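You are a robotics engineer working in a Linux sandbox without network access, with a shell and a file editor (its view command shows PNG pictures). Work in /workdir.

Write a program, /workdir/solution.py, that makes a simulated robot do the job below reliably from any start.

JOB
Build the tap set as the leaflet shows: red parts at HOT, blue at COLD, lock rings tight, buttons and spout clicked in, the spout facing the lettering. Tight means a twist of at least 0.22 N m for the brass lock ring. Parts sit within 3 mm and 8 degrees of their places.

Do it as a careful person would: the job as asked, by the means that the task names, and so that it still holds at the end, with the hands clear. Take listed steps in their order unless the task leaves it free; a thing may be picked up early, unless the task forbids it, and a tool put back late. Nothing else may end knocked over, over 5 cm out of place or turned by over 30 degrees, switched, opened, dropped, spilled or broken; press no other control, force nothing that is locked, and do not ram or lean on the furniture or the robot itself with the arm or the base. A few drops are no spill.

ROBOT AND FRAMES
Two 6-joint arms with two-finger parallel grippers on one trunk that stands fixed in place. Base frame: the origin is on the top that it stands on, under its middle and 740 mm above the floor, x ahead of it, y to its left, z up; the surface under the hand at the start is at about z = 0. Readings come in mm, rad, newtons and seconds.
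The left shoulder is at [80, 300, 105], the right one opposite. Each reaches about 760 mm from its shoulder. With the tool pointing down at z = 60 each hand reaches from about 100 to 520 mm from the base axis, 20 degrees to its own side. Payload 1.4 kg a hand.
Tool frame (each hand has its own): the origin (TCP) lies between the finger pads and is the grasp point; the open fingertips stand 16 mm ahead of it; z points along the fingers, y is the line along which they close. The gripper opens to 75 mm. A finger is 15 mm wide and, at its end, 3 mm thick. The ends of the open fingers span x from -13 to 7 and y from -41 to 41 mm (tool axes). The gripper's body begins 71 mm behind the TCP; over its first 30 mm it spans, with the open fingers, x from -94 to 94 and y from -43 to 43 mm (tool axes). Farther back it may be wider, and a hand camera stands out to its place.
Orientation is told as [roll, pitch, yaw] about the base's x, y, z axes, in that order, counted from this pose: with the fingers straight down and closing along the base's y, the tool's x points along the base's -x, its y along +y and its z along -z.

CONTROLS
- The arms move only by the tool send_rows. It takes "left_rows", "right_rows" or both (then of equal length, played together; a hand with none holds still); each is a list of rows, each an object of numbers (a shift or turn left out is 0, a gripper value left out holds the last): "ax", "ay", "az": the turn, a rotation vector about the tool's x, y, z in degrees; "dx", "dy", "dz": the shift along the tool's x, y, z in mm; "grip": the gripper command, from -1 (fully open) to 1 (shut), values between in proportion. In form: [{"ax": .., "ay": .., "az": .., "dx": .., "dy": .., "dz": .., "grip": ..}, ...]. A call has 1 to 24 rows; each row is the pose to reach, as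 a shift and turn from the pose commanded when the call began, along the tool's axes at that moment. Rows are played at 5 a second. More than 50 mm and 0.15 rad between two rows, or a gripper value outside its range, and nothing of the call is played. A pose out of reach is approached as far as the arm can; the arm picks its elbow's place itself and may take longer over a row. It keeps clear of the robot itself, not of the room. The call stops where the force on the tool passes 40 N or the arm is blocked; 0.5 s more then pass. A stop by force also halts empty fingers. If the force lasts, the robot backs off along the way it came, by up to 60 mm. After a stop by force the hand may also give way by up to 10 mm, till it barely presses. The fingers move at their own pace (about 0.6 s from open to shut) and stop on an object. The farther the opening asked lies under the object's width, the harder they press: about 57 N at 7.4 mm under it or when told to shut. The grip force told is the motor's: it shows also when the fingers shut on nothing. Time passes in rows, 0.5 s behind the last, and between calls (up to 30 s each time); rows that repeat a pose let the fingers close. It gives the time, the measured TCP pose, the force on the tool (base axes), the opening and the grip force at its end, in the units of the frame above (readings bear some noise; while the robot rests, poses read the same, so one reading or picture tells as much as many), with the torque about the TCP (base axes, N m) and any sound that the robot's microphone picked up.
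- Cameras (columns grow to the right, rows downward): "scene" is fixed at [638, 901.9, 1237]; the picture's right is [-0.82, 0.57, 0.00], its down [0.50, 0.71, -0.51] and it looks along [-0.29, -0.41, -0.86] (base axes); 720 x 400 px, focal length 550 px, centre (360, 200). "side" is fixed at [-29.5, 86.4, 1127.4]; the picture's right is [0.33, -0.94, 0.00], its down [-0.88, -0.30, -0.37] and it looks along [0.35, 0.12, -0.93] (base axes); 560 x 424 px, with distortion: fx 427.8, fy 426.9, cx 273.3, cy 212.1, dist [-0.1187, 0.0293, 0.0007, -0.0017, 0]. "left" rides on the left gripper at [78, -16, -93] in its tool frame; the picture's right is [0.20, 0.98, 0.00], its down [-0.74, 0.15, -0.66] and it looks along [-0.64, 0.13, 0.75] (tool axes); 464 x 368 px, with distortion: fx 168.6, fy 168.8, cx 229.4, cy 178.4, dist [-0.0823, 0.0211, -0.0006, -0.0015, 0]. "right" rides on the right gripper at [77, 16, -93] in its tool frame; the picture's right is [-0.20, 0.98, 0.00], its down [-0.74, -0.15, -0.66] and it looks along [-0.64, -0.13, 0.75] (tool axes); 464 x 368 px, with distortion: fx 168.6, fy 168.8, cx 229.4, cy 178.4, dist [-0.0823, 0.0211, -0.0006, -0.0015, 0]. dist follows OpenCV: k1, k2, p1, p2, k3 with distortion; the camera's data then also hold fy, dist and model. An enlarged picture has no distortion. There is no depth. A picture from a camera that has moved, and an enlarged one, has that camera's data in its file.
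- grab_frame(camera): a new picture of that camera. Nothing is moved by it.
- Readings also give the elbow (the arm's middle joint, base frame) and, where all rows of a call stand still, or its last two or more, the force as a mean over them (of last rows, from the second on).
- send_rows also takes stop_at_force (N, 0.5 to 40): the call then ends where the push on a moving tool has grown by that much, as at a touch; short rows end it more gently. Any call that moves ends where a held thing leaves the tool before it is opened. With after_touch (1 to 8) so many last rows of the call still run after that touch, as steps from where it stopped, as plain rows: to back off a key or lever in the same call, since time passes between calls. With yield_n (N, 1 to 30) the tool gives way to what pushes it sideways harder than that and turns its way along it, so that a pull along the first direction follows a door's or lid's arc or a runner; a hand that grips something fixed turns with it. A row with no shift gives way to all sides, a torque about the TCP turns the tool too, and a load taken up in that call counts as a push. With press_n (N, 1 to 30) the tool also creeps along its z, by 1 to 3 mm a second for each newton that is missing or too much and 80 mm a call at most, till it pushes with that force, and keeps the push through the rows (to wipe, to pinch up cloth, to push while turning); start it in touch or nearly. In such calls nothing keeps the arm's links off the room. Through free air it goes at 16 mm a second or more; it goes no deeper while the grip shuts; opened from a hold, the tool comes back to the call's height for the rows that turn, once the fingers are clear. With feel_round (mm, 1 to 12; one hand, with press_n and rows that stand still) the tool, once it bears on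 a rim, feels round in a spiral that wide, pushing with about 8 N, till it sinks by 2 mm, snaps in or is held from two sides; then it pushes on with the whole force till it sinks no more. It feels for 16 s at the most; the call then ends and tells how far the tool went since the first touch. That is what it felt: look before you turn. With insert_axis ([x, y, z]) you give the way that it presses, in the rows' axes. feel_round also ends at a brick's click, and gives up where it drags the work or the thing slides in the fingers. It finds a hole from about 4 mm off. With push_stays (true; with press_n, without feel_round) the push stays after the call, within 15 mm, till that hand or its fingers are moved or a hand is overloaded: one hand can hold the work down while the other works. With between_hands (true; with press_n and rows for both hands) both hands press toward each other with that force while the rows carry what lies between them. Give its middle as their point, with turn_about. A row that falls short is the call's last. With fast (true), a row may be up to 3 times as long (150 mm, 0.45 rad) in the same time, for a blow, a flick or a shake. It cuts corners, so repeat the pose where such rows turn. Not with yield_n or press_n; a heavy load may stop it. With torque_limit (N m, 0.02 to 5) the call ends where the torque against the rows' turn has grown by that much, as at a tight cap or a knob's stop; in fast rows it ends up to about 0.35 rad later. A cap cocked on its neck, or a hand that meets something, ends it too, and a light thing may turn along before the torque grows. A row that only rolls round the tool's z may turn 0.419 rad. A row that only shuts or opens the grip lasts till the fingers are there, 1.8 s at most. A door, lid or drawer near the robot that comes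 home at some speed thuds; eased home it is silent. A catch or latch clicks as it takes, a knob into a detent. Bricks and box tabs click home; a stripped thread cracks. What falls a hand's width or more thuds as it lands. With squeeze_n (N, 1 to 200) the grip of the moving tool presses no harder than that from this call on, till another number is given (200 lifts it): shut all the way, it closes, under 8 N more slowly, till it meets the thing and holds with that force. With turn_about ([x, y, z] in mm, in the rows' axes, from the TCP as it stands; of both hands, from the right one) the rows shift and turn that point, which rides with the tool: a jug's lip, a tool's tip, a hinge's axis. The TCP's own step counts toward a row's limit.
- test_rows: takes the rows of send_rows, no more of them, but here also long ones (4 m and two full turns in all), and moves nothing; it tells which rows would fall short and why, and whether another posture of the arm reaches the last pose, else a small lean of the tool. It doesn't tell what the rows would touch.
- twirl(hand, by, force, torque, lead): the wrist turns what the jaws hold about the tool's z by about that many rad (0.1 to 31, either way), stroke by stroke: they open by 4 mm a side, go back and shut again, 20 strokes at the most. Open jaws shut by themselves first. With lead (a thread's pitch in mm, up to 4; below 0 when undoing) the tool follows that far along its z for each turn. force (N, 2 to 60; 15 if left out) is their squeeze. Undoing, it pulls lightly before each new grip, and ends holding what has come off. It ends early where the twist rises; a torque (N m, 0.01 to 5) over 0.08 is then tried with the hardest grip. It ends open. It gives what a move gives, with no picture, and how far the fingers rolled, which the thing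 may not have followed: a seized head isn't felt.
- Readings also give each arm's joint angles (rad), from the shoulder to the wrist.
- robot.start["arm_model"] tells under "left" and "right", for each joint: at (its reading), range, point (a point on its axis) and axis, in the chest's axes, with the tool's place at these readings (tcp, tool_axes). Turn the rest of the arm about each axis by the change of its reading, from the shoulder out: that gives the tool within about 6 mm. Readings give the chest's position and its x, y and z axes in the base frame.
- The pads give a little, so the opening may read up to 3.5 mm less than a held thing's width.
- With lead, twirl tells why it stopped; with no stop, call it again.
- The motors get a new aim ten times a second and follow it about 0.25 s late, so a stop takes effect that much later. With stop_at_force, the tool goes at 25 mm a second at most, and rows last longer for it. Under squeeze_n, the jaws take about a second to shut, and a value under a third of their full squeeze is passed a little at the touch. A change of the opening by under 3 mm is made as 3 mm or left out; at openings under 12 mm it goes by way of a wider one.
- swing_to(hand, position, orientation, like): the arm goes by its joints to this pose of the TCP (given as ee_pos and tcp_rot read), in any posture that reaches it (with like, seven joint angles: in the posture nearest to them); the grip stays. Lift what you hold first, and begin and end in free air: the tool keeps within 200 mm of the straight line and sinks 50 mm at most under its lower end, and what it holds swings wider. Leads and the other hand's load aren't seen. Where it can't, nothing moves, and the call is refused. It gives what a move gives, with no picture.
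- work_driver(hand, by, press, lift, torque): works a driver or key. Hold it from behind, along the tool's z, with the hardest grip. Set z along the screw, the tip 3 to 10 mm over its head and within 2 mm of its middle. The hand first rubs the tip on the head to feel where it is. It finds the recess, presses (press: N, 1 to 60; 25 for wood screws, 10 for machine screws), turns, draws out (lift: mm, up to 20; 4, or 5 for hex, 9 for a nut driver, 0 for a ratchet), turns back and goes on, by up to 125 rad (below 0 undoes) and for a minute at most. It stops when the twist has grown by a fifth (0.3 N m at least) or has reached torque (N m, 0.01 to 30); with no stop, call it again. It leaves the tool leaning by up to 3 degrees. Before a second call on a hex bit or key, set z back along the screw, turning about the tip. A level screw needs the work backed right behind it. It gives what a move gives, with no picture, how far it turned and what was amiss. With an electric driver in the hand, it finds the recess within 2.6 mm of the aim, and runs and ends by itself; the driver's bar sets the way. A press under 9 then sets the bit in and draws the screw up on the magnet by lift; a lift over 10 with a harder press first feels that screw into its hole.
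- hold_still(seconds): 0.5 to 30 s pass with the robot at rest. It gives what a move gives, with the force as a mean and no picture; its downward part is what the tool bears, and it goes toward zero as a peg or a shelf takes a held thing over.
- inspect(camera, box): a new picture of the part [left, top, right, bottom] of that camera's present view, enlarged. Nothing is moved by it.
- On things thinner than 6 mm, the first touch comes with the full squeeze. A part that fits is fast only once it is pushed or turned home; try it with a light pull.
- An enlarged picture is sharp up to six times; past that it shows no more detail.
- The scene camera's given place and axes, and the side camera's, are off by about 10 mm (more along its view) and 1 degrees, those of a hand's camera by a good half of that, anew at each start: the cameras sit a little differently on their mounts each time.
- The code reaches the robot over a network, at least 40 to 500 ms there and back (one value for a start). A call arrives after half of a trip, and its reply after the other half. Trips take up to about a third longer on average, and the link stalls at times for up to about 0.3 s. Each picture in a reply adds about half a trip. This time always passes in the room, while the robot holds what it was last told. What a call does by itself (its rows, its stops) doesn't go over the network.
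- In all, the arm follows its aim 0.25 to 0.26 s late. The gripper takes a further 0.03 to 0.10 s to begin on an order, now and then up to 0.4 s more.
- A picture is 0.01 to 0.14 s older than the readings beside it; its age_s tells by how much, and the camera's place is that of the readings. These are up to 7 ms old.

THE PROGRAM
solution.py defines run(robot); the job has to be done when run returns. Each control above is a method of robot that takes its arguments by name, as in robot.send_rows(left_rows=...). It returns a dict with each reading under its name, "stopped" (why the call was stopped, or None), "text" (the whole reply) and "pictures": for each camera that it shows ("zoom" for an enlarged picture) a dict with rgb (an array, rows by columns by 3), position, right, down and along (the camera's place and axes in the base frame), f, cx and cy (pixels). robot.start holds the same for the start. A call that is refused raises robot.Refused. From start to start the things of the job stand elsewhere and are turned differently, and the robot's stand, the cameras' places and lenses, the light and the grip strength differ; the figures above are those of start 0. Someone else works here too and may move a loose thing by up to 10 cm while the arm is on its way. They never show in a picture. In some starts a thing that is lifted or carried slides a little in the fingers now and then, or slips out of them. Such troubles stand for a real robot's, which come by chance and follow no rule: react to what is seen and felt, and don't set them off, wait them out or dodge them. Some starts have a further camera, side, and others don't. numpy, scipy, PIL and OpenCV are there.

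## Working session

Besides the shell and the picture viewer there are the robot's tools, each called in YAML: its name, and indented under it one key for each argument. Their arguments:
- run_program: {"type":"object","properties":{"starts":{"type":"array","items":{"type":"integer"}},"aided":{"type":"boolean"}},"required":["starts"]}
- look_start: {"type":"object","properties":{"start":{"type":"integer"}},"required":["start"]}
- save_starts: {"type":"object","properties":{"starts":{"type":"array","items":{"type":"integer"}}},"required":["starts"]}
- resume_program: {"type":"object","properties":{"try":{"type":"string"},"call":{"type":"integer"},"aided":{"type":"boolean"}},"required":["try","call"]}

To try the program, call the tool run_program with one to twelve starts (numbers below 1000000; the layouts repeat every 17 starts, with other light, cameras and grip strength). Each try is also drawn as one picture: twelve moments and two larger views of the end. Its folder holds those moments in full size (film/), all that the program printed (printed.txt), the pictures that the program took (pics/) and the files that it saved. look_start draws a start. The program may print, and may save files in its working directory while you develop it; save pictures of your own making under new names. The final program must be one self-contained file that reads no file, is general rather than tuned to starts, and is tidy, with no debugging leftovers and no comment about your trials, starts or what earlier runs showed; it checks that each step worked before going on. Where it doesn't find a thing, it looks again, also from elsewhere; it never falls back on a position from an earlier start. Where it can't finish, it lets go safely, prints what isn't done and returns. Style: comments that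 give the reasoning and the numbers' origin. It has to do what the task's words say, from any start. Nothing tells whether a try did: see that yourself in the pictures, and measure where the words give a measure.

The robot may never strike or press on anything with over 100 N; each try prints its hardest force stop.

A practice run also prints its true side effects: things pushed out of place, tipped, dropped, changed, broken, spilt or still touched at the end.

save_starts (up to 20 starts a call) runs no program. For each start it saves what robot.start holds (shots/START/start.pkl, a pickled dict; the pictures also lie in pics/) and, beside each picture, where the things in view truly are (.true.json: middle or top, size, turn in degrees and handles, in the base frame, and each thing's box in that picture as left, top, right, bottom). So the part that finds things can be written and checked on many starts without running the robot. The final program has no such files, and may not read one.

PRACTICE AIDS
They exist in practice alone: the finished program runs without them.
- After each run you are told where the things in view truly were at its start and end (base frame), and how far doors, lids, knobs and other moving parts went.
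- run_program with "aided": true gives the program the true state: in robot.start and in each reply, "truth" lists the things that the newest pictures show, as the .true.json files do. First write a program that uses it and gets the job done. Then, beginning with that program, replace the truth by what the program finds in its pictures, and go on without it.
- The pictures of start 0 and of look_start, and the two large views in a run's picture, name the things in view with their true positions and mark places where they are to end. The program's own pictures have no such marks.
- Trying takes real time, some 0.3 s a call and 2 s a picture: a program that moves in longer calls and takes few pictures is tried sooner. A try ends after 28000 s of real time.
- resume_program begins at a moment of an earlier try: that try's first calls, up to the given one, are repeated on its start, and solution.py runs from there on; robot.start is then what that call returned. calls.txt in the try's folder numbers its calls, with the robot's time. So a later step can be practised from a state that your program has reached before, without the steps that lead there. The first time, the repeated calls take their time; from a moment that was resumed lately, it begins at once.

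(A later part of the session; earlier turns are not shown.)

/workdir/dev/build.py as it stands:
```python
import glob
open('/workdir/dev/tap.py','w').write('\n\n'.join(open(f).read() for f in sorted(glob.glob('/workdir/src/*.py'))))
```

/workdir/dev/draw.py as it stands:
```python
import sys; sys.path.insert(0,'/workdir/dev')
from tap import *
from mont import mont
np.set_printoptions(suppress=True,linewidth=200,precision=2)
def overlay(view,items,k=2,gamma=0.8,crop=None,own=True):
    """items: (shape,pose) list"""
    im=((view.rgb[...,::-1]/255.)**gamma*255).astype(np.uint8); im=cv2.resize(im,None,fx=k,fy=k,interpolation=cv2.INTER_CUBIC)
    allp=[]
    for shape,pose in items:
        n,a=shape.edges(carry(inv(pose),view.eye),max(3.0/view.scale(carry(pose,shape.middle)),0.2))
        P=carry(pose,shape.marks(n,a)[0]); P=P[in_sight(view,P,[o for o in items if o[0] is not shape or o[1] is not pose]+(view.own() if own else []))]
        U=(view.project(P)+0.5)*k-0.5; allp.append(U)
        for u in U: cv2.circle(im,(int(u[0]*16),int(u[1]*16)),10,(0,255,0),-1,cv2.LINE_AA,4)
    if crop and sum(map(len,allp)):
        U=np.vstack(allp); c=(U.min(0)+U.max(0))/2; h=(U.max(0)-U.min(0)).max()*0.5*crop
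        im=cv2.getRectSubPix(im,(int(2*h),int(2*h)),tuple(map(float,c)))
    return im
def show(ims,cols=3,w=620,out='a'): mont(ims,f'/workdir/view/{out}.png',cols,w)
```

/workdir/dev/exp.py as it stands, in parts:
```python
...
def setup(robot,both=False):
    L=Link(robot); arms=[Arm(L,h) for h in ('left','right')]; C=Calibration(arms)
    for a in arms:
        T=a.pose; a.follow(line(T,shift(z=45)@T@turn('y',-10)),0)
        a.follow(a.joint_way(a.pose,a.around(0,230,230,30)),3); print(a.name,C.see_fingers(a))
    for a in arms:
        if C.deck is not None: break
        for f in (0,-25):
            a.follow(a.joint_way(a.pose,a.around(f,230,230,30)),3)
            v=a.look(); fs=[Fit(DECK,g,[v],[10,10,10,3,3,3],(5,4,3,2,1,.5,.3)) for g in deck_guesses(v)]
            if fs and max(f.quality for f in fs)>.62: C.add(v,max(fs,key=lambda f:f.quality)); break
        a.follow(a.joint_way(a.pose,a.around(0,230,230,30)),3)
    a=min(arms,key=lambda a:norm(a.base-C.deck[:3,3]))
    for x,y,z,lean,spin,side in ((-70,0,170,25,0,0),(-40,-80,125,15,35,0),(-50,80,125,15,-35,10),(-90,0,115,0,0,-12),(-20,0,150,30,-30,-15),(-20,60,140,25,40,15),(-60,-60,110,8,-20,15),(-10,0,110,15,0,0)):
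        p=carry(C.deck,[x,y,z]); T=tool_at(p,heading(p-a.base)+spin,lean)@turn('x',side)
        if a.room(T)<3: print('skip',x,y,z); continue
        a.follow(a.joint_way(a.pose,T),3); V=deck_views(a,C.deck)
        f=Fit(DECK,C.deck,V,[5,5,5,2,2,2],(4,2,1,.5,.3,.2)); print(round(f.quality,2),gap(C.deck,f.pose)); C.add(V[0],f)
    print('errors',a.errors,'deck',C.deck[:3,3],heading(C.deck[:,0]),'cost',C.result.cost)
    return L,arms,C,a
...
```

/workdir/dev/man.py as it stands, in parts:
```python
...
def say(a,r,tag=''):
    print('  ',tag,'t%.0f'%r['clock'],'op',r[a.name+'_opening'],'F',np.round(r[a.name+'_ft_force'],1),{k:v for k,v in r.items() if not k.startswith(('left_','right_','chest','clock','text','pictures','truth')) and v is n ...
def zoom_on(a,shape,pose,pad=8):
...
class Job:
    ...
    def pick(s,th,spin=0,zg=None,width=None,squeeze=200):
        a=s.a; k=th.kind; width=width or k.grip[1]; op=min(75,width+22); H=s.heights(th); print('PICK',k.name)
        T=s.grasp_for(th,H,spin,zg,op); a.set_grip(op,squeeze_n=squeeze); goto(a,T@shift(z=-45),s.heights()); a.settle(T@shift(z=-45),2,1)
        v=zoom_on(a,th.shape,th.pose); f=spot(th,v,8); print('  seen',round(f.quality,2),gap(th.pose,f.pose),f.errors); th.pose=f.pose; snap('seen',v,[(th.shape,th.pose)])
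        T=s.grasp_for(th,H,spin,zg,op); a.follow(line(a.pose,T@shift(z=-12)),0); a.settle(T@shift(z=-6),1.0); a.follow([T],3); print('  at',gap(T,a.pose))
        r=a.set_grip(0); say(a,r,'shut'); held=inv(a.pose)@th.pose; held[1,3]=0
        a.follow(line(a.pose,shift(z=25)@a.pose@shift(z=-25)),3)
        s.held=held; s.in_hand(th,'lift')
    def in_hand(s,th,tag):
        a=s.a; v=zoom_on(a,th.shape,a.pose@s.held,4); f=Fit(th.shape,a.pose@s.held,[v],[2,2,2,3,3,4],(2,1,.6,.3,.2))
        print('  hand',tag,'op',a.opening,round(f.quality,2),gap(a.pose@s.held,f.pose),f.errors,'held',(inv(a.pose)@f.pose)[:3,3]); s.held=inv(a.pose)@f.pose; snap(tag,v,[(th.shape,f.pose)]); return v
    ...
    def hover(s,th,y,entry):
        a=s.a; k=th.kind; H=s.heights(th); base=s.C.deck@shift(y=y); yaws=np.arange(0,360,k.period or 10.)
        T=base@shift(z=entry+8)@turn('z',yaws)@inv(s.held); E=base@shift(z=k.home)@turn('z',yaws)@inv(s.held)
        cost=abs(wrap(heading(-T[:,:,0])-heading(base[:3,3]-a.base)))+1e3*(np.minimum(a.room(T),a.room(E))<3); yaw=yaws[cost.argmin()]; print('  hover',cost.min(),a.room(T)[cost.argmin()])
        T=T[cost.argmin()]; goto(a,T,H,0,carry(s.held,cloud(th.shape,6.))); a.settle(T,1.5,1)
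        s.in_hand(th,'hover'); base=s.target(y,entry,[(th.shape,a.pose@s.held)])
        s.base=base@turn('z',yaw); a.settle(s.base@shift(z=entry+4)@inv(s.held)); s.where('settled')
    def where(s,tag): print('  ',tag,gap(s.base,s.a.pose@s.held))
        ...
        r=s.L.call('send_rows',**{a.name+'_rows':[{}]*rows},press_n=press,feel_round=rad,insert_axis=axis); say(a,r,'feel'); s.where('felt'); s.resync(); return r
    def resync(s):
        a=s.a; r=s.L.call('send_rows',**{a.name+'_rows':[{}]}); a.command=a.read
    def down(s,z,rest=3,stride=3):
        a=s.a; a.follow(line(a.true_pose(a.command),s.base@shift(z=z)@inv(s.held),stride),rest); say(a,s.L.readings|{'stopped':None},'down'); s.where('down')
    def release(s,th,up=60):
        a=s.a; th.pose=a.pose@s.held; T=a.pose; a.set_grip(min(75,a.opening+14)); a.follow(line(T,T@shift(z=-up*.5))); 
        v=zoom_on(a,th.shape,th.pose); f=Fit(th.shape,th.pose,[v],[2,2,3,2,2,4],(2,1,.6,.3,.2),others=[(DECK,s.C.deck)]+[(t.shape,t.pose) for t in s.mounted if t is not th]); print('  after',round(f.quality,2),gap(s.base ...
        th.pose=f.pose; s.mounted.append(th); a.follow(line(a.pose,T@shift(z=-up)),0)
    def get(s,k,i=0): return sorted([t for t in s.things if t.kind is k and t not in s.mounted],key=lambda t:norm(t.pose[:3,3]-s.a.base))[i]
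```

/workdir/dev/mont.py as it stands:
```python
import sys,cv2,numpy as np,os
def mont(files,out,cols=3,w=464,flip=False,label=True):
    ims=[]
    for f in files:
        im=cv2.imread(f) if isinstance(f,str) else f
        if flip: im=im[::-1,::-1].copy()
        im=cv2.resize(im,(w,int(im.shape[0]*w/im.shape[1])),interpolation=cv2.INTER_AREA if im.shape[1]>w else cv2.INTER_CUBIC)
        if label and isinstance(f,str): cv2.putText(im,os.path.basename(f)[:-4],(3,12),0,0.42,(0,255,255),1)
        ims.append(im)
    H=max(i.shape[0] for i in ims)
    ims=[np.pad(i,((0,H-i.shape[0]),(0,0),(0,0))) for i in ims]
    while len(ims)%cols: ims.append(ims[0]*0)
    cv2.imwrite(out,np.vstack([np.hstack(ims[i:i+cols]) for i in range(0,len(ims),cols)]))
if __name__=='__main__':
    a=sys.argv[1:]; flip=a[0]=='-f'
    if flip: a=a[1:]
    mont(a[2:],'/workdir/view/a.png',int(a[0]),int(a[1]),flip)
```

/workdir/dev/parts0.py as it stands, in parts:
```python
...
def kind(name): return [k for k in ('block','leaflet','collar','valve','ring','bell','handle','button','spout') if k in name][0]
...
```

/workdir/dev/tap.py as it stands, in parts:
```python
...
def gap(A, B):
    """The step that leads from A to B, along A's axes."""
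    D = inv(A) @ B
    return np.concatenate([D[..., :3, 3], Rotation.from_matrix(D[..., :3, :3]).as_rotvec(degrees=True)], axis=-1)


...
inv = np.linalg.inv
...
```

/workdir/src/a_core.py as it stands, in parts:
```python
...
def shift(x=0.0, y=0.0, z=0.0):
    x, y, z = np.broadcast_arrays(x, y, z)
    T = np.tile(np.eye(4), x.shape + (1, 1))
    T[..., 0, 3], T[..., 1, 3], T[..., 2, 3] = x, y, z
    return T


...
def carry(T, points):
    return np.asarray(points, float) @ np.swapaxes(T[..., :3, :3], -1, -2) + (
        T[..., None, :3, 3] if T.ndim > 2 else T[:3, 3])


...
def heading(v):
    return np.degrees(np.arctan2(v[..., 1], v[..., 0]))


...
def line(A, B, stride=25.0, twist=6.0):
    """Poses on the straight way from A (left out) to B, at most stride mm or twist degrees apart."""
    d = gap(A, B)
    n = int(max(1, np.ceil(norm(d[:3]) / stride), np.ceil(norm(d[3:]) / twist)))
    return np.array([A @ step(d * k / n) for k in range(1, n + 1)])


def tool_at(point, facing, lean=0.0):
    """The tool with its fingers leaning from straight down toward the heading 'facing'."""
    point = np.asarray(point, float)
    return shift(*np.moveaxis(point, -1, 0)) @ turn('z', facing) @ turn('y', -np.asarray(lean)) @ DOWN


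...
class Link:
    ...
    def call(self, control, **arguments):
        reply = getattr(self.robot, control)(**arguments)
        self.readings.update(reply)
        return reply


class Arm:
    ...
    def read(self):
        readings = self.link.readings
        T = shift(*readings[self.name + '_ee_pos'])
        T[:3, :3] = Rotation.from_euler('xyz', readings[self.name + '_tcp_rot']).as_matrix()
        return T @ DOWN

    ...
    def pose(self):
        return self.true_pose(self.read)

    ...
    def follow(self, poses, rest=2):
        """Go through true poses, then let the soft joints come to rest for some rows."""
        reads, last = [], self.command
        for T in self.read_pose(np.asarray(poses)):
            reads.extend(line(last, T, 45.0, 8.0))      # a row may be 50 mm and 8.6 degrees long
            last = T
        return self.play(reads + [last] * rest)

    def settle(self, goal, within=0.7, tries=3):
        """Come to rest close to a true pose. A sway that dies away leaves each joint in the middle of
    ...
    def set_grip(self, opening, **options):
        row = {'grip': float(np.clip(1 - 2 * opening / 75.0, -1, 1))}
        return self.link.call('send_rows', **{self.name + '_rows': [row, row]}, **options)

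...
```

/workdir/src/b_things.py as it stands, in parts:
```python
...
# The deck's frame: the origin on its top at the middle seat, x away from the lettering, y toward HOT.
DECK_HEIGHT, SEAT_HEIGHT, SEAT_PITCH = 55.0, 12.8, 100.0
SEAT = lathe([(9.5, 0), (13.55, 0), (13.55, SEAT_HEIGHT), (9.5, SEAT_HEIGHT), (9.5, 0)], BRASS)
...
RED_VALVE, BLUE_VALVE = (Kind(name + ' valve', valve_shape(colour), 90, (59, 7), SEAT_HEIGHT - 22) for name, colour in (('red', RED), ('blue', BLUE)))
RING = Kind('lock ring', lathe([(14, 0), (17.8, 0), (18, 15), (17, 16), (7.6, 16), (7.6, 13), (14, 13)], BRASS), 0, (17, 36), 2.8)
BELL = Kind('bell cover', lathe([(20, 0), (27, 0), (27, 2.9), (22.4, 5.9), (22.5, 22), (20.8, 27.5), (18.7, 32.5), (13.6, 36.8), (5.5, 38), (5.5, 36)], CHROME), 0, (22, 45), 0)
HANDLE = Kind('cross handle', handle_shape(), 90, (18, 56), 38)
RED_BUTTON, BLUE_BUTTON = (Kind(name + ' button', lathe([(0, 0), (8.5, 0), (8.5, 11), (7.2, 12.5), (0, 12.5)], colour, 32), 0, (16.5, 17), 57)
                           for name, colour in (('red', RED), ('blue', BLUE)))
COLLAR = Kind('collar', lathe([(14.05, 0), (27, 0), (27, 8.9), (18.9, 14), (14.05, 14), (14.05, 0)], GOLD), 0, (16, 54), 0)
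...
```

```bash
cd /workdir && sed -i "s/say(a,s.L.readings|{'stopped':None},'down'); //" dev/man.py && cut -c1-170 runs/014_start12/printed.txt | sed -n 12,32p; python3 dev/mont.py 5 380 runs/014_start12/0*.jpg
```

```text
PICK blue valve
  grasp 29.06098894243751 0.0 47.3 61.75 5.812197788487504
  seen 0.69 [-1.27  2.53  0.22  0.5   0.24 -2.45] [0.11 0.05 0.32 0.06 0.1  0.71]
  grasp 26.340580170497383 0.0 47.51923376261608 61.969233762616085 5.268116034099478
  at [-0.82 -0.92 -3.06  0.24 -0.33  0.15]
   shut t53 op 6.2 F [-1.2 -0.9  1.6] {"right joints allow a turn about the tool's z of": [2.618, -1.571]}
  hand lift op 6.2 0.69 [-0.09  0.19  0.09 -0.28  0.28  0.98] [0.1  0.05 0.25 0.08 0.14 1.63] held [ 1.    0.18 61.86]
  hover 1.2791437665495948 8.970036444822398
  hand hover op 6.2 0.72 [ 0.79  0.   -0.37 -0.17  0.12 -0.91] [0.1  0.05 0.24 0.09 0.14 1.56] held [ 0.21  0.21 62.24]
  target 0.64 [ 0.1  -0.25  1.39  0.1   0.21  0.17] [0.13 0.05 0.31 0.14 0.2  0.25]
   settled [ 0.24 -0.32 16.22 -0.14  0.06 -0.05]
   down t71 op 6.2 F [1.9 1.1 1.4] {'arm_model': {'left': {'at': [0.00716, 0.4407, 0.0, 1.3282, 1.39138, 1.56521, 0.00838], 'range': [[-2.58309, 3.01942], [-1.53589, 2.05
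   down [ 0.05 -0.13  7.82 -0.04  0.18 -0.05]
   down t73 op 6.2 F [ 3.8 -0.6  3.8] {'arm_model': {'left': {'at': [0.00716, 0.4407, 0.0, 1.3282, 1.39138, 1.56521, 0.00838], 'range': [[-2.58309, 3.01942], [-1.53589, 2
   down [ 0.26  0.35 -9.18 -0.01 -0.22  0.01]
  after 0.69 [-0.24 -0.23 -8.72  0.    0.11 -3.45]
PICK lock ring
  grasp 359.58858007377967 24.0 -395.9255333913353 -383.5586116467051 4939.668400452296
Traceback (most recent call last):
```

View /workdir/view/a.png

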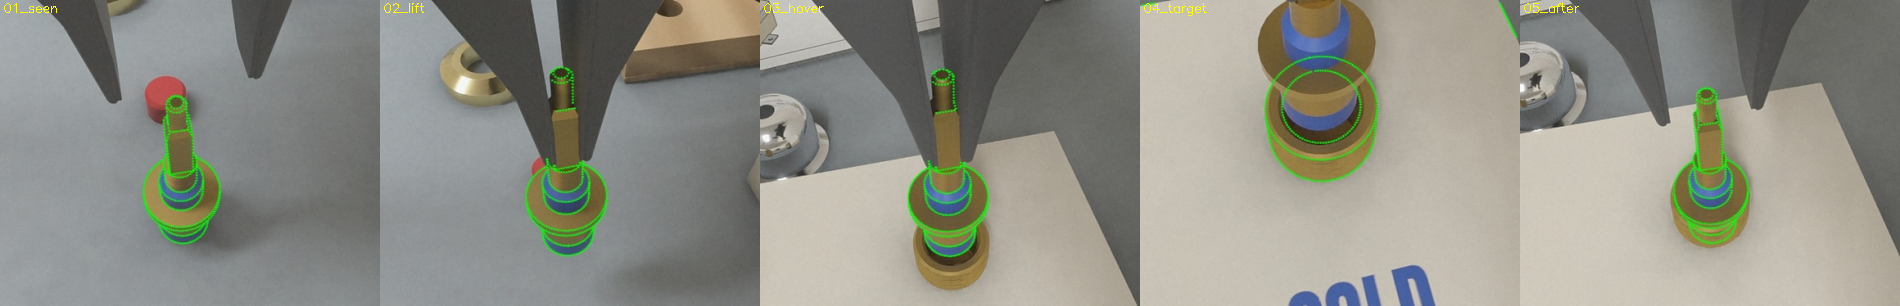

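```bash
cd /workdir && sed -i "s/if not k.startswith(('left_','right_','chest','clock','text','pictures','truth'))/if not k.startswith(('left','right','chest','clock','text','pictures','truth'))/" dev/man.py && cat > solution.py <<'E'
import sys; sys.path.insert(0,'/workdir/dev')
from man import *
def run(robot):
    J=Job(robot); a=J.a
    for k,y in ((BLUE_VALVE,-100),(RED_VALVE,100)):
        th=J.get(k); J.pick(th); J.hover(th,y,SEAT_HEIGHT); J.down(SEAT_HEIGHT-5); J.down(th.kind.home-3); J.release(th)
    for y in (-100,100):
        th=J.get(RING); J.pick(th); J.hover(th,y,67); J.down(50); J.down(20); J.down(5); J.in_hand(th,'low')
        for i in range(3):
            r=J.L.call('twirl',hand=a.name,by=12,force=15,torque=.35,lead=1.5); say(a,r,'twirl'); J.resync(); J.where('tw')
            if i==0: print(r['text'][:100],'...',r['text'][-700:])
            if r['stopped']: break
        J.release(th,80)
E
```

```text
(no output)
```

run_program:
  starts: [11]
  aided: true

```text
start 11: the program crashed; ended at 90 s after 60 calls; force stops 0; side effects: none; picture: runs/015_start11/film.png
truly, at the start (base frame, mm): red valve middle [133.0, -234.0, 38.0], turned -38.0 degrees; silver bell cover middle [183.0, -586.0, 19.0], turned -167.0 degrees; gold cross handle middle [502.0, -705.0, 11.0], turned 87.0 degrees; blue valve middle [191.0, -16.0, 38.0], turned -179.0 degrees; silver bell cover middle [522.0, -559.0, 19.0], turned 139.0 degrees; gold cross handle middle [135.0, -414.0, 11.0], turned 25.0 degrees; gold spout collar middle [205.0, 70.0, 7.0], turned -13.0 degrees; brass lock ring middle [111.0, 47.0, 8.0], turned 85.0 degrees; red button middle [175.0, -174.0, 6.0], turned 10.0 degrees; brass lock ring middle [356.0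, 40.0, 8.0], turned 118.0 degrees; blue button middle [268.0, -322.0, 6.0], turned -102.0 degrees; silver spout middle [441.0, -70.0, 27.0], turned 10.0 degrees; tap set leaflet middle [623.0, -239.0, 133.0], turned -90.0 degrees; valve block middle [356.0, -66.0, 13.0], turned -95.0 degrees
truly, at the end (base frame, mm): red valve middle [133.0, -234.0, 38.0], turned -38.0 degrees; silver bell cover middle [183.0, -586.0, 19.0], turned -167.0 degrees; gold cross handle middle [502.0, -705.0, 11.0], turned 87.0 degrees; blue valve middle [190.0, -16.0, 38.0], turned -178.0 degrees; silver bell cover middle [522.0, -559.0, 19.0], turned 139.0 degrees; gold cross handle middle [135.0, -414.0, 11.0], turned 25.0 degrees; gold spout collar middle [205.0, 70.0, 7.0], turned -13.0 degrees; brass lock ring middle [111.0, 47.0, 8.0], turned 85.0 degrees; red button middle [175.0, -174.0, 6.0], turned 10.0 degrees; brass lock ring middle [356.0, 40.0, 8.0], turned 118.0 degrees; blue button middle [268.0, -322.0, 6.0], turned -102.0 degrees; silver spout middle [441.0, -70.0, 27.0], turned 10.0 degrees; valve block middle [356.0, -66.0, 13.0], turned -95.0 degrees; tap set leaflet middle [623.0, -239.0, 133.0], turned -90.0 degrees
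09  0.1   0.14  0.12]
0.77 [-0.51 -1.04  0.14 -0.07  0.19 -0.33]
0.79 [ 0.25  1.2  -0.07  0.07  0.05  0.19]
errors [-3.98 -0.85 -8.92 -0.83 -0.25 -0.08  0.    0.07  0.25  1.6  -1.79  0.48  0.09  0.05  0.05  0.81  0.   -0.   -4.49 -0.14 -1.01] deck [ 328.74 -295.05   55.  ] 0.6464016291721848 cost 21.66329825942059
PICK blue valve
  grasp 25.74570824621415 0.0 47.3 61.75 5.14914164924283
  seen 0.17 [ 9.04 -6.04  2.67  0.95  0.13 51.59] [0.21 0.17 0.63 0.18 0.18 1.37]
  grasp -14.773112431852653 0.0 49.966365049270905 64.41636504927091 2.9546224863705337
  at [-1.72  0.42 -3.88 -0.01 -0.6  -0.07]
   shut t59 op 0.0 F [0.  0.5 1.1] {}
  hand lift op 0.0 0.1 [ 2.04 -2.78 -0.27 -5.   -9.44 -2.19] [0.63 0.19 0.9  0.22 0.5  1.72] held [ 4.73  2.77 62.24]
  hover 22.701821988657315 20.57280340363687
  hand hover op 0.0 0.16 [  7.02  -1.47  -0.98  -2.56 -11.54  -4.7 ] [0.58 0.11 0.61 0.2  0.36 1.87] held [11.73  4.54 61.84]
  target 0.67 [-0.28  0.71  0.83  0.18  0.43  0.05] [0.21 0.06 0.32 0.2  0.22 0.26]
   settled [ 1.22 -0.65 16.9  -0.13 -0.1  -0.02]
   down [ 0.31 -0.6   8.62 -0.09  0.02  0.01]
   down [  0.09  -0.89 -10.06  -0.11   0.14   0.01]
  after 0.18 [  2.65  -4.4  -14.04  -8.86  -5.3   -1.35]
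PICK red valve
  grasp 189.8438888701325 32.0 13.772005904032255 13.772005904032255 1066.0312222259736
Traceback (most recent call last):
  File "solution.py", line 6, in run
    th=J.get(k); J.pick(th); J.hover(th,y,SEAT_HEIGHT); J.down(SEAT_HEIGHT-5); J.down(th.kind.home-3); J.release(th)
                 ~~~~~~^^^^
  File "/workdir/dev/man.py", line 40, in pick
    T=s.grasp_for(th,H,spin,zg,op); a.set_grip(op,squeeze_n=squeeze); goto(a,T@shift(z=-45),s.heights()); a.settle(T@shift(z=-45),2,1)
                                                                      ~~~~^^^^^^^^^^^^^^^^^^^^^^^^^^^^^^
  File "/workdir/dev/exp.py", line 49, in goto
    a.follow(plan_route(a,T,H,pts),rest)
    ~~~~~~~~^^^^^^^^^^^^^^^^^^^^^^^^^^^^
  File "/workdir/dev/tap.py", line 328, in follow
    return self.play(reads + [last] * rest)
           ~~~~~~~~~^^^^^^^^^^^^^^^^^^^^^^^
  File "/workdir/dev/tap.py", line 319, in play
    raise Trouble('the %s arm stopped: %s' % (self.name, reply['stopped'] or 'out of reach'))
tap.Trouble: the right arm stopped: out of reach
```

```bash
cd /workdir && python3 dev/mont.py 3 380 runs/015_start11/0[12]*.jpg $(ls runs/015_start11/pics/*zoom.png | tail -5 | head -1)
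```

```text
(no output)
```

View /workdir/view/a.png

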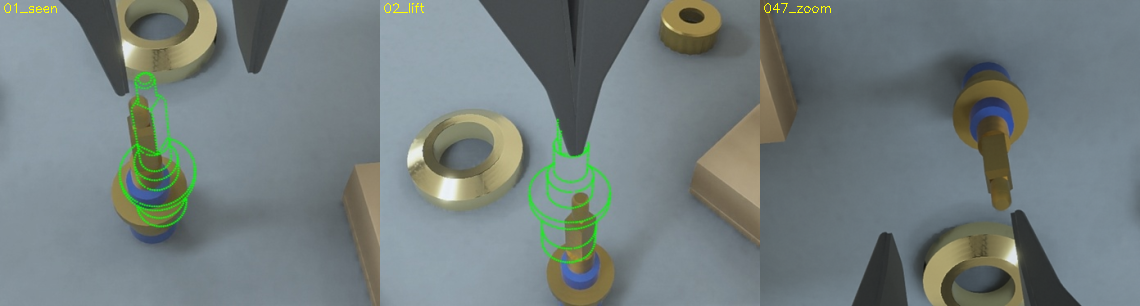

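```bash
cd /workdir && sed -i "s/f=spot(th,v,8)/f=spot(th,v,20)/; s/v=zoom_on(a,th.shape,th.pose); f=spot/v=zoom_on(a,th.shape,th.pose,16); f=spot/" dev/man.py && cat > solution.py <<'E'
import sys; sys.path.insert(0,'/workdir/dev')
from man import *
def run(robot):
    J=Job(robot); a=J.a; y=-100
    th=J.get(BLUE_VALVE); J.pick(th); J.hover(th,y,SEAT_HEIGHT); J.down(SEAT_HEIGHT-5); J.down(th.kind.home-3); J.release(th)
    th=J.get(RING); J.pick(th); J.hover(th,y,67); J.down(50); J.down(20); J.down(5); J.in_hand(th,'low')
    for i in range(3):
        r=J.L.call('twirl',hand=a.name,by=12,force=15,torque=.35,lead=1.5); say(a,r,'twirl'); J.resync(); J.where('tw')
        if i==0: print(r['text'][:100],'...',r['text'][-700:])
        if r['stopped']: break
    J.release(th,80)
    th=J.get(BELL); J.pick(th); J.hover(th,y,35); J.down(28); J.down(10); J.down(-3); J.release(th,80)
E
```

```text
(no output)
```

run_program:
  starts: [11]
  aided: true

```text
start 11: the program crashed; ended at 92 s after 61 calls; force stops 0; side effects: none; picture: runs/016_start11/film.png
truly, at the start (base frame, mm): red valve middle [133.0, -234.0, 38.0], turned -38.0 degrees; silver bell cover middle [183.0, -586.0, 19.0], turned -167.0 degrees; gold cross handle middle [502.0, -705.0, 11.0], turned 87.0 degrees; blue valve middle [191.0, -16.0, 38.0], turned -179.0 degrees; silver bell cover middle [522.0, -559.0, 19.0], turned 139.0 degrees; gold cross handle middle [135.0, -414.0, 11.0], turned 25.0 degrees; gold spout collar middle [205.0, 70.0, 7.0], turned -13.0 degrees; brass lock ring middle [111.0, 47.0, 8.0], turned 85.0 degrees; red button middle [175.0, -174.0, 6.0], turned 10.0 degrees; brass lock ring middle [356.0, 40.0, 8.0], turned 118.0 degrees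; blue button middle [268.0, -322.0, 6.0], turned -102.0 degrees; silver spout middle [441.0, -70.0, 27.0], turned 10.0 degrees; tap set leaflet middle [623.0, -239.0, 133.0], turned -90.0 degrees; valve block middle [356.0, -66.0, 13.0], turned -95.0 degrees
truly, at the end (base frame, mm): red valve middle [133.0, -234.0, 38.0], turned -38.0 degrees; silver bell cover middle [183.0, -586.0, 19.0], turned -167.0 degrees; gold cross handle middle [502.0, -705.0, 11.0], turned 87.0 degrees; blue valve middle [338.0, -400.0, 86.0], turned 89.0 degrees; silver bell cover middle [522.0, -559.0, 19.0], turned 139.0 degrees; gold cross handle middle [135.0, -414.0, 11.0], turned 25.0 degrees; gold spout collar middle [205.0, 70.0, 7.0], turned -13.0 degrees; brass lock ring middle [111.0, 47.0, 8.0], turned 85.0 degrees; red button middle [175.0, -174.0, 6.0], turned 10.0 degrees; brass lock ring middle [356.0, 40.0, 8.0], turned 118.0 degrees; blue button middle [268.0, -322.0, 6.0], turned -102.0 degrees; silver spout middle [441.0, -70.0, 27.0], turned 10.0 degrees; valve block middle [356.0, -66.0, 13.0], turned -95.0 degrees
7 -0.13]
0.78 [-0.81  1.51 -0.08  0.08  0.14  0.09]
0.78 [-0.19 -1.42  0.23 -0.15  0.13 -0.31]
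0.79 [ 0.18  0.97 -0.11  0.03  0.07  0.15]
errors [-3.97 -0.85 -8.89 -0.84 -0.25 -0.09  0.    0.03  0.28  1.54 -1.75  0.49  0.1   0.06  0.05  0.78 -0.    0.   -4.19 -0.11 -1.01] deck [ 328.77 -295.22   55.  ] 0.6287577972355343 cost 20.731788597576813
PICK blue valve
  grasp 25.74570824621415 0.0 47.3 61.75 5.14914164924283
  seen 0.67 [12.8  -1.88 -0.29 -0.05 -0.54 90.09] [0.15 0.05 0.38 0.07 0.12 0.99]
  grasp 23.58557249612727 0.0 47.01238239242775 61.462382392427756 4.717114499225454
  at [-1.29 -0.8  -3.26  0.33 -0.45 -0.09]
   shut t58 op 6.2 F [-0.4  0.5  1.7] {}
  hand lift op 6.2 0.7 [ 0.14  0.01  0.07  0.58 -0.1   0.66] [0.12 0.05 0.27 0.08 0.13 1.35] held [ 2.05 -0.01 62.09]
  hover 19.432562256465616 9.59221927995641
  hand hover op 6.2 0.69 [ 0.52  0.08 -0.25  0.14 -0.19  0.38] [0.12 0.05 0.27 0.08 0.13 1.18] held [ 2.57 -0.1  62.34]
  target 0.7 [-0.35  0.55  0.57  0.05  0.48  0.21] [0.16 0.05 0.33 0.13 0.18 0.24]
   settled [ 0.21 -0.2  15.81 -0.09 -0.17  0.1 ]
   down [-0.24 -0.22  6.81 -0.09 -0.16  0.21]
   down [-0.19 -0.02 -8.61 -0.03 -0.11  0.21]
  after 0.7 [ 0.49  0.14 -7.96  0.    0.03 -1.7 ]
PICK lock ring
  grasp 143.34496918409002 32.0 4.16328132168719 -370.8818988694829 4849.4879825316475
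Traceback (most recent call last):
  File "solution.py", line 6, in run
    th=J.get(RING); J.pick(th); J.hover(th,y,67); J.down(50); J.down(20); J.down(5); J.in_hand(th,'low')
                    ~~~~~~^^^^
  File "/workdir/dev/man.py", line 40, in pick
    T=s.grasp_for(th,H,spin,zg,op); a.set_grip(op,squeeze_n=squeeze); goto(a,T@shift(z=-45),s.heights()); a.settle(T@shift(z=-45),2,1)
                                                                      ~~~~^^^^^^^^^^^^^^^^^^^^^^^^^^^^^^
  File "/workdir/dev/exp.py", line 49, in goto
    a.follow(plan_route(a,T,H,pts),rest)
    ~~~~~~~~^^^^^^^^^^^^^^^^^^^^^^^^^^^^
  File "/workdir/dev/tap.py", line 328, in follow
    return self.play(reads + [last] * rest)
           ~~~~~~~~~^^^^^^^^^^^^^^^^^^^^^^^
  File "/workdir/dev/tap.py", line 319, in play
    raise Trouble('the %s arm stopped: %s' % (self.name, reply['stopped'] or 'out of reach'))
tap.Trouble: the right arm stopped: out of reach
```

```bash
cd /workdir && sed -i "s/J.get(RING)/J.get(RING,1)/" solution.py && sed -i "s/if a is not me: out+=.*/if a is not me: out+=[(lathe([(0,0),(75,0),(75,400),(0,400)],DARK),shift(*(a.base[:2]+k*(a.pose[:2,3]-a.base[:2])),0)) for k in (.4,.8,1.1)]/; s/print(round(f.quality,2),gap(C.deck,f.pose)); //; s/print('skip',x,y,z); //; s/print(a.name,C.see_fingers(a))/C.see_fingers(a)/" dev/exp.py
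```

```text
(no output)
```

run_program:
  starts: [11]
  aided: true

```text
start 11: the program ran to its end; ended at 394 s after 118 calls; force stops 0; side effects: none; picture: runs/017_start11/film.png
truly, at the start (base frame, mm): red valve middle [133.0, -234.0, 38.0], turned -38.0 degrees; silver bell cover middle [183.0, -586.0, 19.0], turned -167.0 degrees; gold cross handle middle [502.0, -705.0, 11.0], turned 87.0 degrees; blue valve middle [191.0, -16.0, 38.0], turned -179.0 degrees; silver bell cover middle [522.0, -559.0, 19.0], turned 139.0 degrees; gold cross handle middle [135.0, -414.0, 11.0], turned 25.0 degrees; gold spout collar middle [205.0, 70.0, 7.0], turned -13.0 degrees; brass lock ring middle [111.0, 47.0, 8.0], turned 85.0 degrees; red button middle [175.0, -174.0, 6.0], turned 10.0 degrees; brass lock ring middle [356.0, 40.0, 8.0], turned 118.0 degrees; blue button middle [268.0, -322.0, 6.0], turned -102.0 degrees; silver spout middle [441.0, -70.0, 27.0], turned 10.0 degrees; tap set leaflet middle [623.0, -239.0, 133.0], turned -90.0 degrees; valve block middle [356.0, -66.0, 13.0], turned -95.0 degrees
truly, at the end (base frame, mm): red valve middle [133.0, -234.0, 38.0], turned -38.0 degrees; silver bell cover middle [339.0, -399.0, 76.0], turned -120.0 degrees; gold cross handle middle [502.0, -705.0, 11.0], turned 87.0 degrees; blue valve middle [339.0, -399.0, 86.0], turned 89.0 degrees; silver bell cover middle [522.0, -559.0, 19.0], turned 139.0 degrees; gold cross handle middle [135.0, -414.0, 11.0], turned 25.0 degrees; gold spout collar middle [205.0, 70.0, 7.0], turned -13.0 degrees; brass lock ring middle [111.0, 47.0, 8.0], turned 85.0 degrees; red button middle [175.0, -174.0, 6.0], turned 10.0 degrees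; brass lock ring middle [339.0, -400.0, 73.0], turned -45.0 degrees; blue button middle [268.0, -322.0, 6.0], turned -102.0 degrees; silver spout middle [441.0, -70.0, 27.0], turned 10.0 degrees; tap set leaflet middle [623.0, -239.0, 133.0], turned -90.0 degrees; valve block middle [356.0, -66.0, 13.0], turned -95.0 degrees
0.05 -0.08  0.01]
   down [ 0.51  0.47 48.96  0.37  0.12  0.12]
   down [ 0.68  0.32 20.24  0.09  0.03  0.12]
   down [ 0.02 -0.71  8.27 -0.45  0.02  0.04]
  hand low op 34.3 0.65 [-0.13  0.16 -0.04  0.06 -0.05  0.74] [0.05 0.14 0.12 0.15 0.16 1.41] held [ 2.43 -0.17 18.57]
   twirl t199 op 74.8 F [ 0.  -2.   1.9] {'fingers rolled': 1.798, 'strokes': 5}
   tw [  -0.96  -16.06    1.98    3.92  -20.12 -123.01]
clock: 199.0
left_ee_pos: [289.5, 300.4, 228.7]
left_tcp_rot: [-0.002, -0.52, 0.002]
left_ft_force:  ... ft_ft_force: [0.2, 0.3, 0.9]
left_mean force: [0.18, -0.13, 0.26]
left_torque: [0.02, 0.01, -0.01]
left_opening: 75.1
left_grip_force: 0.1
left_joint angles: [-0.003, -0.386, 0.0, 1.747, 1.258, 1.569, -0.002]
left_elbow: [-19.0, 299.8, 350.0]
right_ee_pos: [344.1, -414.3, 80.0]
right_tcp_rot: [0.199, 0.077, -2.548]
right_ft_force: [0.0, -2.0, 1.9]
right_mean force: [0.33, -1.71, 1.76]
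right_torque: [-0.01, 0.06, 0.01]
right_opening: 74.8
right_grip_force: 0.0
right_joint angles: [-0.496, -0.122, 0.0, 2.155, 0.899, 1.595, 2.058]
right_elbow: [49.0, -293.8, 366.9]
chest position: [0.1, -0.0, 104.7]
chest axes: [[1.0, 0.0, 0.0], [0.0, 1.0, 0.0], [0.0, 0.0, 1.0]]
fingers rolled: 1.798
strokes: 5
   twirl t268 op 74.8 F [ 1.9 -0.7  2.3] {'fingers rolled': 0.052, 'strokes': 3}
   tw [  -3.78  -11.61    0.46    6.86  -18.9  -124.46]
   twirl t341 op 74.8 F [ 0.1 -2.1  2.2] {'fingers rolled': 0.052, 'strokes': 3}
   tw [  -7.43   -9.68   -0.21    7.91  -18.38 -125.85]
  after 0.13 [  -3.82   -9.63    5.51   14.85  -23.98 -122.87]
PICK bell cover
  grasp -0.25417757718818734 0.0 10.3 24.75 0.05083551543763747
  seen 0.46 [ 6.4  -4.95 -1.99 -0.74 -0.24 -0.79] [0.04 0.07 0.14 0.16 0.12 1.07]
  grasp -0.03816750062159713 0.0 8.305673209398712 22.75567320939871 0.007633500124319426
  at [ 7.69 -2.96  2.06  0.64  1.24  0.02]
   shut t366 op 43.2 F [ 0.6 -1.2  4. ] {}
  hand lift op 43.2 0.55 [ 0.01  0.48  1.76 -1.53 -0.49 -0.19] [0.05 0.07 0.09 0.16 0.15 1.04] held [-7.41 -0.11 20.  ]
  hover 0.2508175146024598 15.061136810918143
  hand hover op 43.2 0.58 [-0.3   0.35  0.72  0.79  0.12  0.58] [0.05 0.06 0.09 0.17 0.15 0.98] held [-7.82  0.12 19.3 ]
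  target 0.3 [ 2.89  2.79  3.95 -0.65  0.2   0.08] [0.22 0.18 0.46 0.19 0.27 0.25]
   settled [-0.44  0.64 37.49 -0.08  0.11 -0.11]
   down [-1.47 -4.13 26.35 -1.09  0.21 -0.1 ]
   down [ 1.48 -2.47  9.94 -0.36 -0.58 -0.11]
   down [ 1.5  -1.95 -2.66 -0.23 -0.67 -0.11]
  after 0.6 [ 1.72 -3.32 -2.45 -2.5   0.92 -1.38]
```

```bash
cd /workdir && sed -i 's/= 55.0, 12.8, 100.0/= 57.0, 13.0, 100.0/' src/b_things.py && python3 dev/build.py && python3 - <<'E'
s=open('/workdir/dev/man.py').read()
s=s.replace('''    def resync(s):
        a=s.a; r=s.L.call('send_rows',**{a.name+'_rows':[{}]}); a.command=a.read
''','''    def resync(s): s.a.command=s.a.read
    def anchor(s):
        a=s.a; T=a.read; R=s.L.readings
        r=s.L.call('swing_to',hand=a.name,position=R[a.name+'_ee_pos'],orientation=R[a.name+'_tcp_rot'],like=R[a.name+'_joint angles']); a.command=T; say(a,r,'anchor'); print(gap(T,a.read))
    def upright(s,z,spin=0):
        a=s.a; p=carry(s.base,[0,0,z]); return tool_at(p,heading(p-a.base)+spin)
''')
s=s.replace("th.pose=f.pose; s.mounted.append(th); a.follow(line(a.pose,T@shift(z=-up)),0)","th.pose=f.pose; s.mounted.append(th); a.follow(line(a.pose,T@shift(z=-up)),2); s.anchor()")
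open('/workdir/dev/man.py','w').write(s)
E
cat > solution.py <<'E'
import sys; sys.path.insert(0,'/workdir/dev')
from man import *
def run(robot):
    J=Job(robot); a=J.a; y=-100
    th=J.get(BLUE_VALVE); J.pick(th); J.hover(th,y,SEAT_HEIGHT); J.down(SEAT_HEIGHT-5); J.down(th.kind.home-3); J.release(th)
    th=J.get(RING,1); J.pick(th); J.hover(th,y,67); J.down(50); J.down(20); J.down(5); J.in_hand(th,'low')
    ring=a.pose@J.held; a.set_grip(52); T=J.upright(8+15); a.follow(line(a.pose,T)); a.settle(T); J.held=inv(a.pose)@ring
    for i in range(3):
        r=J.L.call('twirl',hand=a.name,by=12,force=15,torque=.35,lead=1.5); say(a,r,'twirl'); J.resync(); J.where('tw')
        if r['stopped']: break
    J.release(th,70)
    th=J.get(BELL,1); J.pick(th); J.hover(th,y,35); J.down(28); J.down(10); J.down(-3); J.release(th,70)
    th=J.get(HANDLE); J.pick(th); J.hover(th,y,67); J.down(60); J.down(50); J.down(33);  J.release(th,60)
    th=J.get(BLUE_BUTTON); J.pick(th); J.hover(th,y,67); J.down(60); J.down(52); say(a,J.L.call('send_rows',right_rows=[{}]*3,press_n=25)); J.where('pressed'); J.resync(); J.release(th,50)
    th=J.get(COLLAR); J.pick(th); J.hover(th,0,13); J.down(6); J.down(-3); J.release(th,70)
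E
```

```text
(no output)
```

run_program:
  starts: [4]
  aided: true

```text
start 4: the program ran to its end; ended at 524 s after 195 calls; force stops 0; side effects: none; picture: runs/018_start4/film.png
truly, at the start (base frame, mm): red valve middle [378.0, 172.0, 38.0], turned -134.0 degrees; silver bell cover middle [155.0, -507.0, 19.0], turned 120.0 degrees; gold cross handle middle [506.0, -594.0, 11.0], turned 55.0 degrees; blue valve middle [252.0, -388.0, 38.0], turned 50.0 degrees; silver bell cover middle [315.0, -556.0, 19.0], turned 134.0 degrees; gold cross handle middle [311.0, -679.0, 11.0], turned -101.0 degrees; gold spout collar middle [177.0, 60.0, 7.0], turned -168.0 degrees; brass lock ring middle [189.0, 136.0, 8.0], turned -95.0 degrees; red button middle [145.0, -206.0, 6.0], turned -70.0 degrees; brass lock ring middle [354.0, 55.0, 8.0], turned -17.0 degrees; blue button middle [253.0, -213.0, 6.0], turned -129.0 degrees; silver spout middle [476.0, 8.0, 14.0], turned 50.0 degrees; tap set leaflet middle [629.0, -317.0, 133.0], turned -89.0 degrees; valve block middle [353.0, -33.0, 13.0], turned -86.0 degrees
truly, at the end (base frame, mm): red valve middle [378.0, 172.0, 38.0], turned -134.0 degrees; silver bell cover middle [155.0, -507.0, 19.0], turned 120.0 degrees; gold cross handle middle [506.0, -594.0, 11.0], turned 55.0 degrees; blue valve middle [338.0, -400.0, 86.0], turned 90.0 degrees; silver bell cover middle [339.0, -400.0, 76.0], turned 163.0 degrees; gold cross handle middle [338.0, -400.0, 106.0], turned -89.0 degrees; gold spout collar middle [340.0, -300.0, 63.0], turned 121.0 degrees; brass lock ring middle [189.0, 136.0, 8.0], turned -95.0 degrees; red button middle [145.0, -206.0, 6.0], turned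 -70.0 degrees; brass lock ring middle [339.0, -400.0, 73.0], turned 180.0 degrees; blue button middle [339.0, -400.0, 124.0], turned -147.0 degrees; silver spout middle [476.0, 8.0, 14.0], turned 50.0 degrees; tap set leaflet middle [629.0, -317.0, 133.0], turned -89.0 degrees; valve block middle [353.0, -33.0, 13.0], turned -86.0 degrees
.58 21.84]
  target 0.66 [-0.05  0.22 -0.34 -0.15 -0.08 -0.19] [0.06 0.03 0.1  0.05 0.06 0.07]
   settled [ 0.11 -0.45 70.48 -0.13  0.01 -0.18]
   down [-0.36 -1.31 60.72 -0.54  0.13 -0.04]
   down [-0.7  -1.56 50.59 -0.65  0.14 -0.05]
   down [ 0.11 -1.76 40.03 -0.03 -0.02 -0.06]
  after 0.55 [ 0.73 -1.47 40.41  0.4   0.05 -0.35]
   anchor t435 op 70.0 F [0.7 0.7 0.7] {}
[-0.2   0.22 -0.05 -0.02  0.12 -0.1 ]
PICK blue button
  grasp -23.240087959996945 8.0 4.148411540443268 13.703328962176656 12.648017591999388
  seen 0.18 [-6.2  17.93 -1.34  0.06 -0.05  0.63] [0.32 0.54 0.77 0.3  0.29 4.19]
  grasp -19.262009387425906 24.0 2.2371294902881864 13.19214464525838 27.852401877485182
  at [-2.04 -0.46 -2.7   0.   -0.43  0.28]
   shut t451 op 15.8 F [-0.5  0.8  2.6] {}
  hand lift op 15.8 0.27 [-0.89 -1.29 -2.68  1.33  3.49 -0.57] [0.42 0.74 0.52 0.69 0.83 3.47] held [ 9.6   1.51 19.14]
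  hover 0.4731053502931388 22.079940749657922
  hand hover op 15.8 0.26 [-3.73  6.54 -1.16 13.28  6.34  0.51] [0.35 0.39 0.54 0.62 0.91 3.17] held [ 3.12  0.14 22.91]
  target 0.58 [ 0.19  0.84  0.06 -0.4   0.07 -0.17] [0.04 0.04 0.07 0.03 0.04 0.07]
   settled [-0.35  1.32 72.02  0.21 -0.05 -0.04]
   down [-0.4   0.21 60.08 -0.1  -0.21  0.09]
   down [-0.28  0.35 59.15  0.74  0.5   0.03]
    t472 op 15.8 F [ 1.  -0.7 14.1] {}
   pressed [-0.34  0.35 59.33  2.09  1.67  0.08]
  after 0.75 [ 0.51  0.81 61.44 -0.62 -0.04 -0.3 ]
   anchor t478 op 30.5 F [ 0.4 -0.4 -0.3] {}
[-0.01  0.22  0.01  0.11  0.12 -0.05]
PICK collar
  grasp 0.008841163191846135 0.0 4.300000000000001 18.75 0.001768232638369227
  seen 0.17 [-17.66   8.44   1.65   0.2    0.15  -0.16] [0.16 0.12 0.29 0.24 0.25 2.07]
  grasp 2.775688928270668 0.0 5.95006129061068 20.40006129061068 0.5551377856541307
  at [-0.91 -0.26 -2.82  0.24 -0.4   0.13]
   shut t498 op 52.8 F [-0.1 -0.6 -0.3] {}
  hand lift op 52.8 0.8 [-1.14 -2.03  4.62 -1.04 -0.53 -0.57] [0.06 0.06 0.09 0.13 0.13 0.83] held [-1.41  0.03 14.07]
  hover 1.6947965139665655 12.3797193520939
  hand hover op 52.8 0.77 [ 0.55  0.23  0.16  0.04 -0.16 -0.84] [0.06 0.07 0.09 0.13 0.13 0.85] held [-0.94  0.39 13.9 ]
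  target 0.63 [ 0.31  0.23 -0.39 -0.02 -0.01 -0.01] [0.62 0.12 0.74 0.3  0.29 0.3 ]
   settled [ 0.08 -0.46 16.41  0.05 -0.02 -0.04]
   down [ 0.57 -0.48  8.49 -0.1   0.07 -0.04]
   down [ 0.42 -0.97  1.11 -0.34  0.22  0.08]
  after 0.79 [ 0.69 -0.29  0.71  0.23 -0.16  1.12]
   anchor t524 op 66.8 F [-0.2 -0.8 -0.3] {}
[-0.32 -0.29  0.06 -0.01 -0.12  0.06]
```

```bash
cd /workdir && cut -c1-150 runs/018_start4/printed.txt | sed -n '1p;14,56p' | grep -v "grasp\|^\[\|anchor"; python3 dev/mont.py 6 320 $(ls runs/018_start4/[0-9]*.jpg | sed -n '6,7p;9,13p;15,19p;21,27p;30,31p'); grep -n "twirl\|press" runs/018_start4/calls.txt | cut -c1-250
```

```text
errors [-3.   -0.63  5.42  0.15 -0.16 -0.04  0.   -0.24 -0.08 -5.49  2.22 -2.44  0.04 -0.   -0.03  0.27  0.    0.    1.9   0.02  0.1 ] deck [ 362.32 -
   down [ 0.39 -0.29 -7.88  0.21  0.09  0.1 ]
  after 0.69 [ 0.55 -0.1  -8.37 -0.   -0.15 -0.62]
PICK lock ring
  seen 0.19 [24.7  -2.35 -3.53 -0.5   0.5  -0.3 ] [0.23 0.27 0.39 0.25 0.26 2.58]
  at [-0.37 -0.01 -4.25 -0.09 -0.16 -0.1 ]
   shut t96 op 34.5 F [-0.9 -0.4  1.4] {}
  hand lift op 34.5 0.74 [ 1.11  0.01  6.19  0.72  0.62 -0.08] [0.1  0.06 0.11 0.18 0.15 1.24] held [ 0.79 -0.28 14.89]
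  hover 119.48282780922307 3.028572145936195
  hand hover op 34.5 0.73 [ 0.09 -0.37  0.23 -0.04  0.1   0.26] [0.1  0.06 0.11 0.18 0.16 1.26] held [ 0.95  0.07 14.66]
  target 0.68 [-0.87 -0.25  1.05 -0.06  0.21  0.02] [0.04 0.09 0.23 0.14 0.11 0.13]
   settled [ 0.43  0.28 69.92 -0.03 -0.16  0.16]
   down [-0.22 -0.89 51.09 -0.29  0.25  0.08]
   down [-0.01  0.44 22.13 -0.04  0.08  0.18]
   down [-0.8   0.42 10.48  0.21  0.14  0.19]
  hand low op 34.5 0.68 [ 0.56 -0.46  0.46 -0.15 -0.5  -0.36] [0.1  0.06 0.11 0.18 0.16 1.28] held [ 1.59  0.42 14.21]
   twirl t205 op 75.0 F [ 1.4 -0.4  0.8] {'fingers rolled': 1.798, 'strokes': 5}
   tw [   4.08   -0.19    1.71    1.54   -0.73 -122.81]
   twirl t270 op 74.2 F [-0.7  0.6  0.2] {'fingers rolled': 0.052, 'strokes': 3}
   tw [   1.45   -7.82    6.88   -0.02   -1.26 -123.23]
   twirl t330 op 0.0 F [-1.   1.4  1.1] {'stopped': 'the grip shut on nothing', 'fingers rolled': 0.017, 'strokes': 1}
   tw [   8.51  -23.69    1.14   -0.06   -3.67 -125.09]
  after 0.13 [  11.62  -27.6     5.58   -1.55  -11.55 -124.5 ]
PICK bell cover
  seen 0.5 [-20.97  -8.42   0.96   0.38  -0.84  -1.12] [0.09 0.04 0.14 0.13 0.16 1.2 ]
  at [-1.7   0.07 -4.14 -0.   -0.29  0.1 ]
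   shut t356 op 44.0 F [-0.6 -0.2  1.7] {}
  hand lift op 44.0 0.54 [ 0.4   0.83  0.04  0.01 -1.06 -0.1 ] [0.06 0.04 0.09 0.13 0.23 0.97] held [ 2.48 -0.84 25.93]
  hover 0.6867552051589598 5.869006585784675
  hand hover op 44.0 0.54 [ 0.69 -0.43  0.46  0.4  -1.88 -0.79] [0.06 0.04 0.08 0.15 0.17 0.98] held [ 3.15 -0.4  25.45]
  target 0.56 [-0.21  0.62  0.22 -0.14 -0.44  0.31] [0.09 0.18 0.25 0.19 0.17 0.2 ]
   settled [-0.43 -0.51 38.72 -0.11  0.1   0.29]
   down [-0.04 -0.16 29.52 -0.11  0.1   0.17]
   down [-0.67  0.07 13.53 -0.1   0.39  0.17]
   down [-1.17 -0.01  1.99 -0.1   0.56  0.17]
  after 0.6 [ 0.25  0.76  0.58 -0.15 -3.46 -0.54]
82:82 204.7 s twirl
83:83 270.0 s twirl
84:84 330.1 s twirl
```

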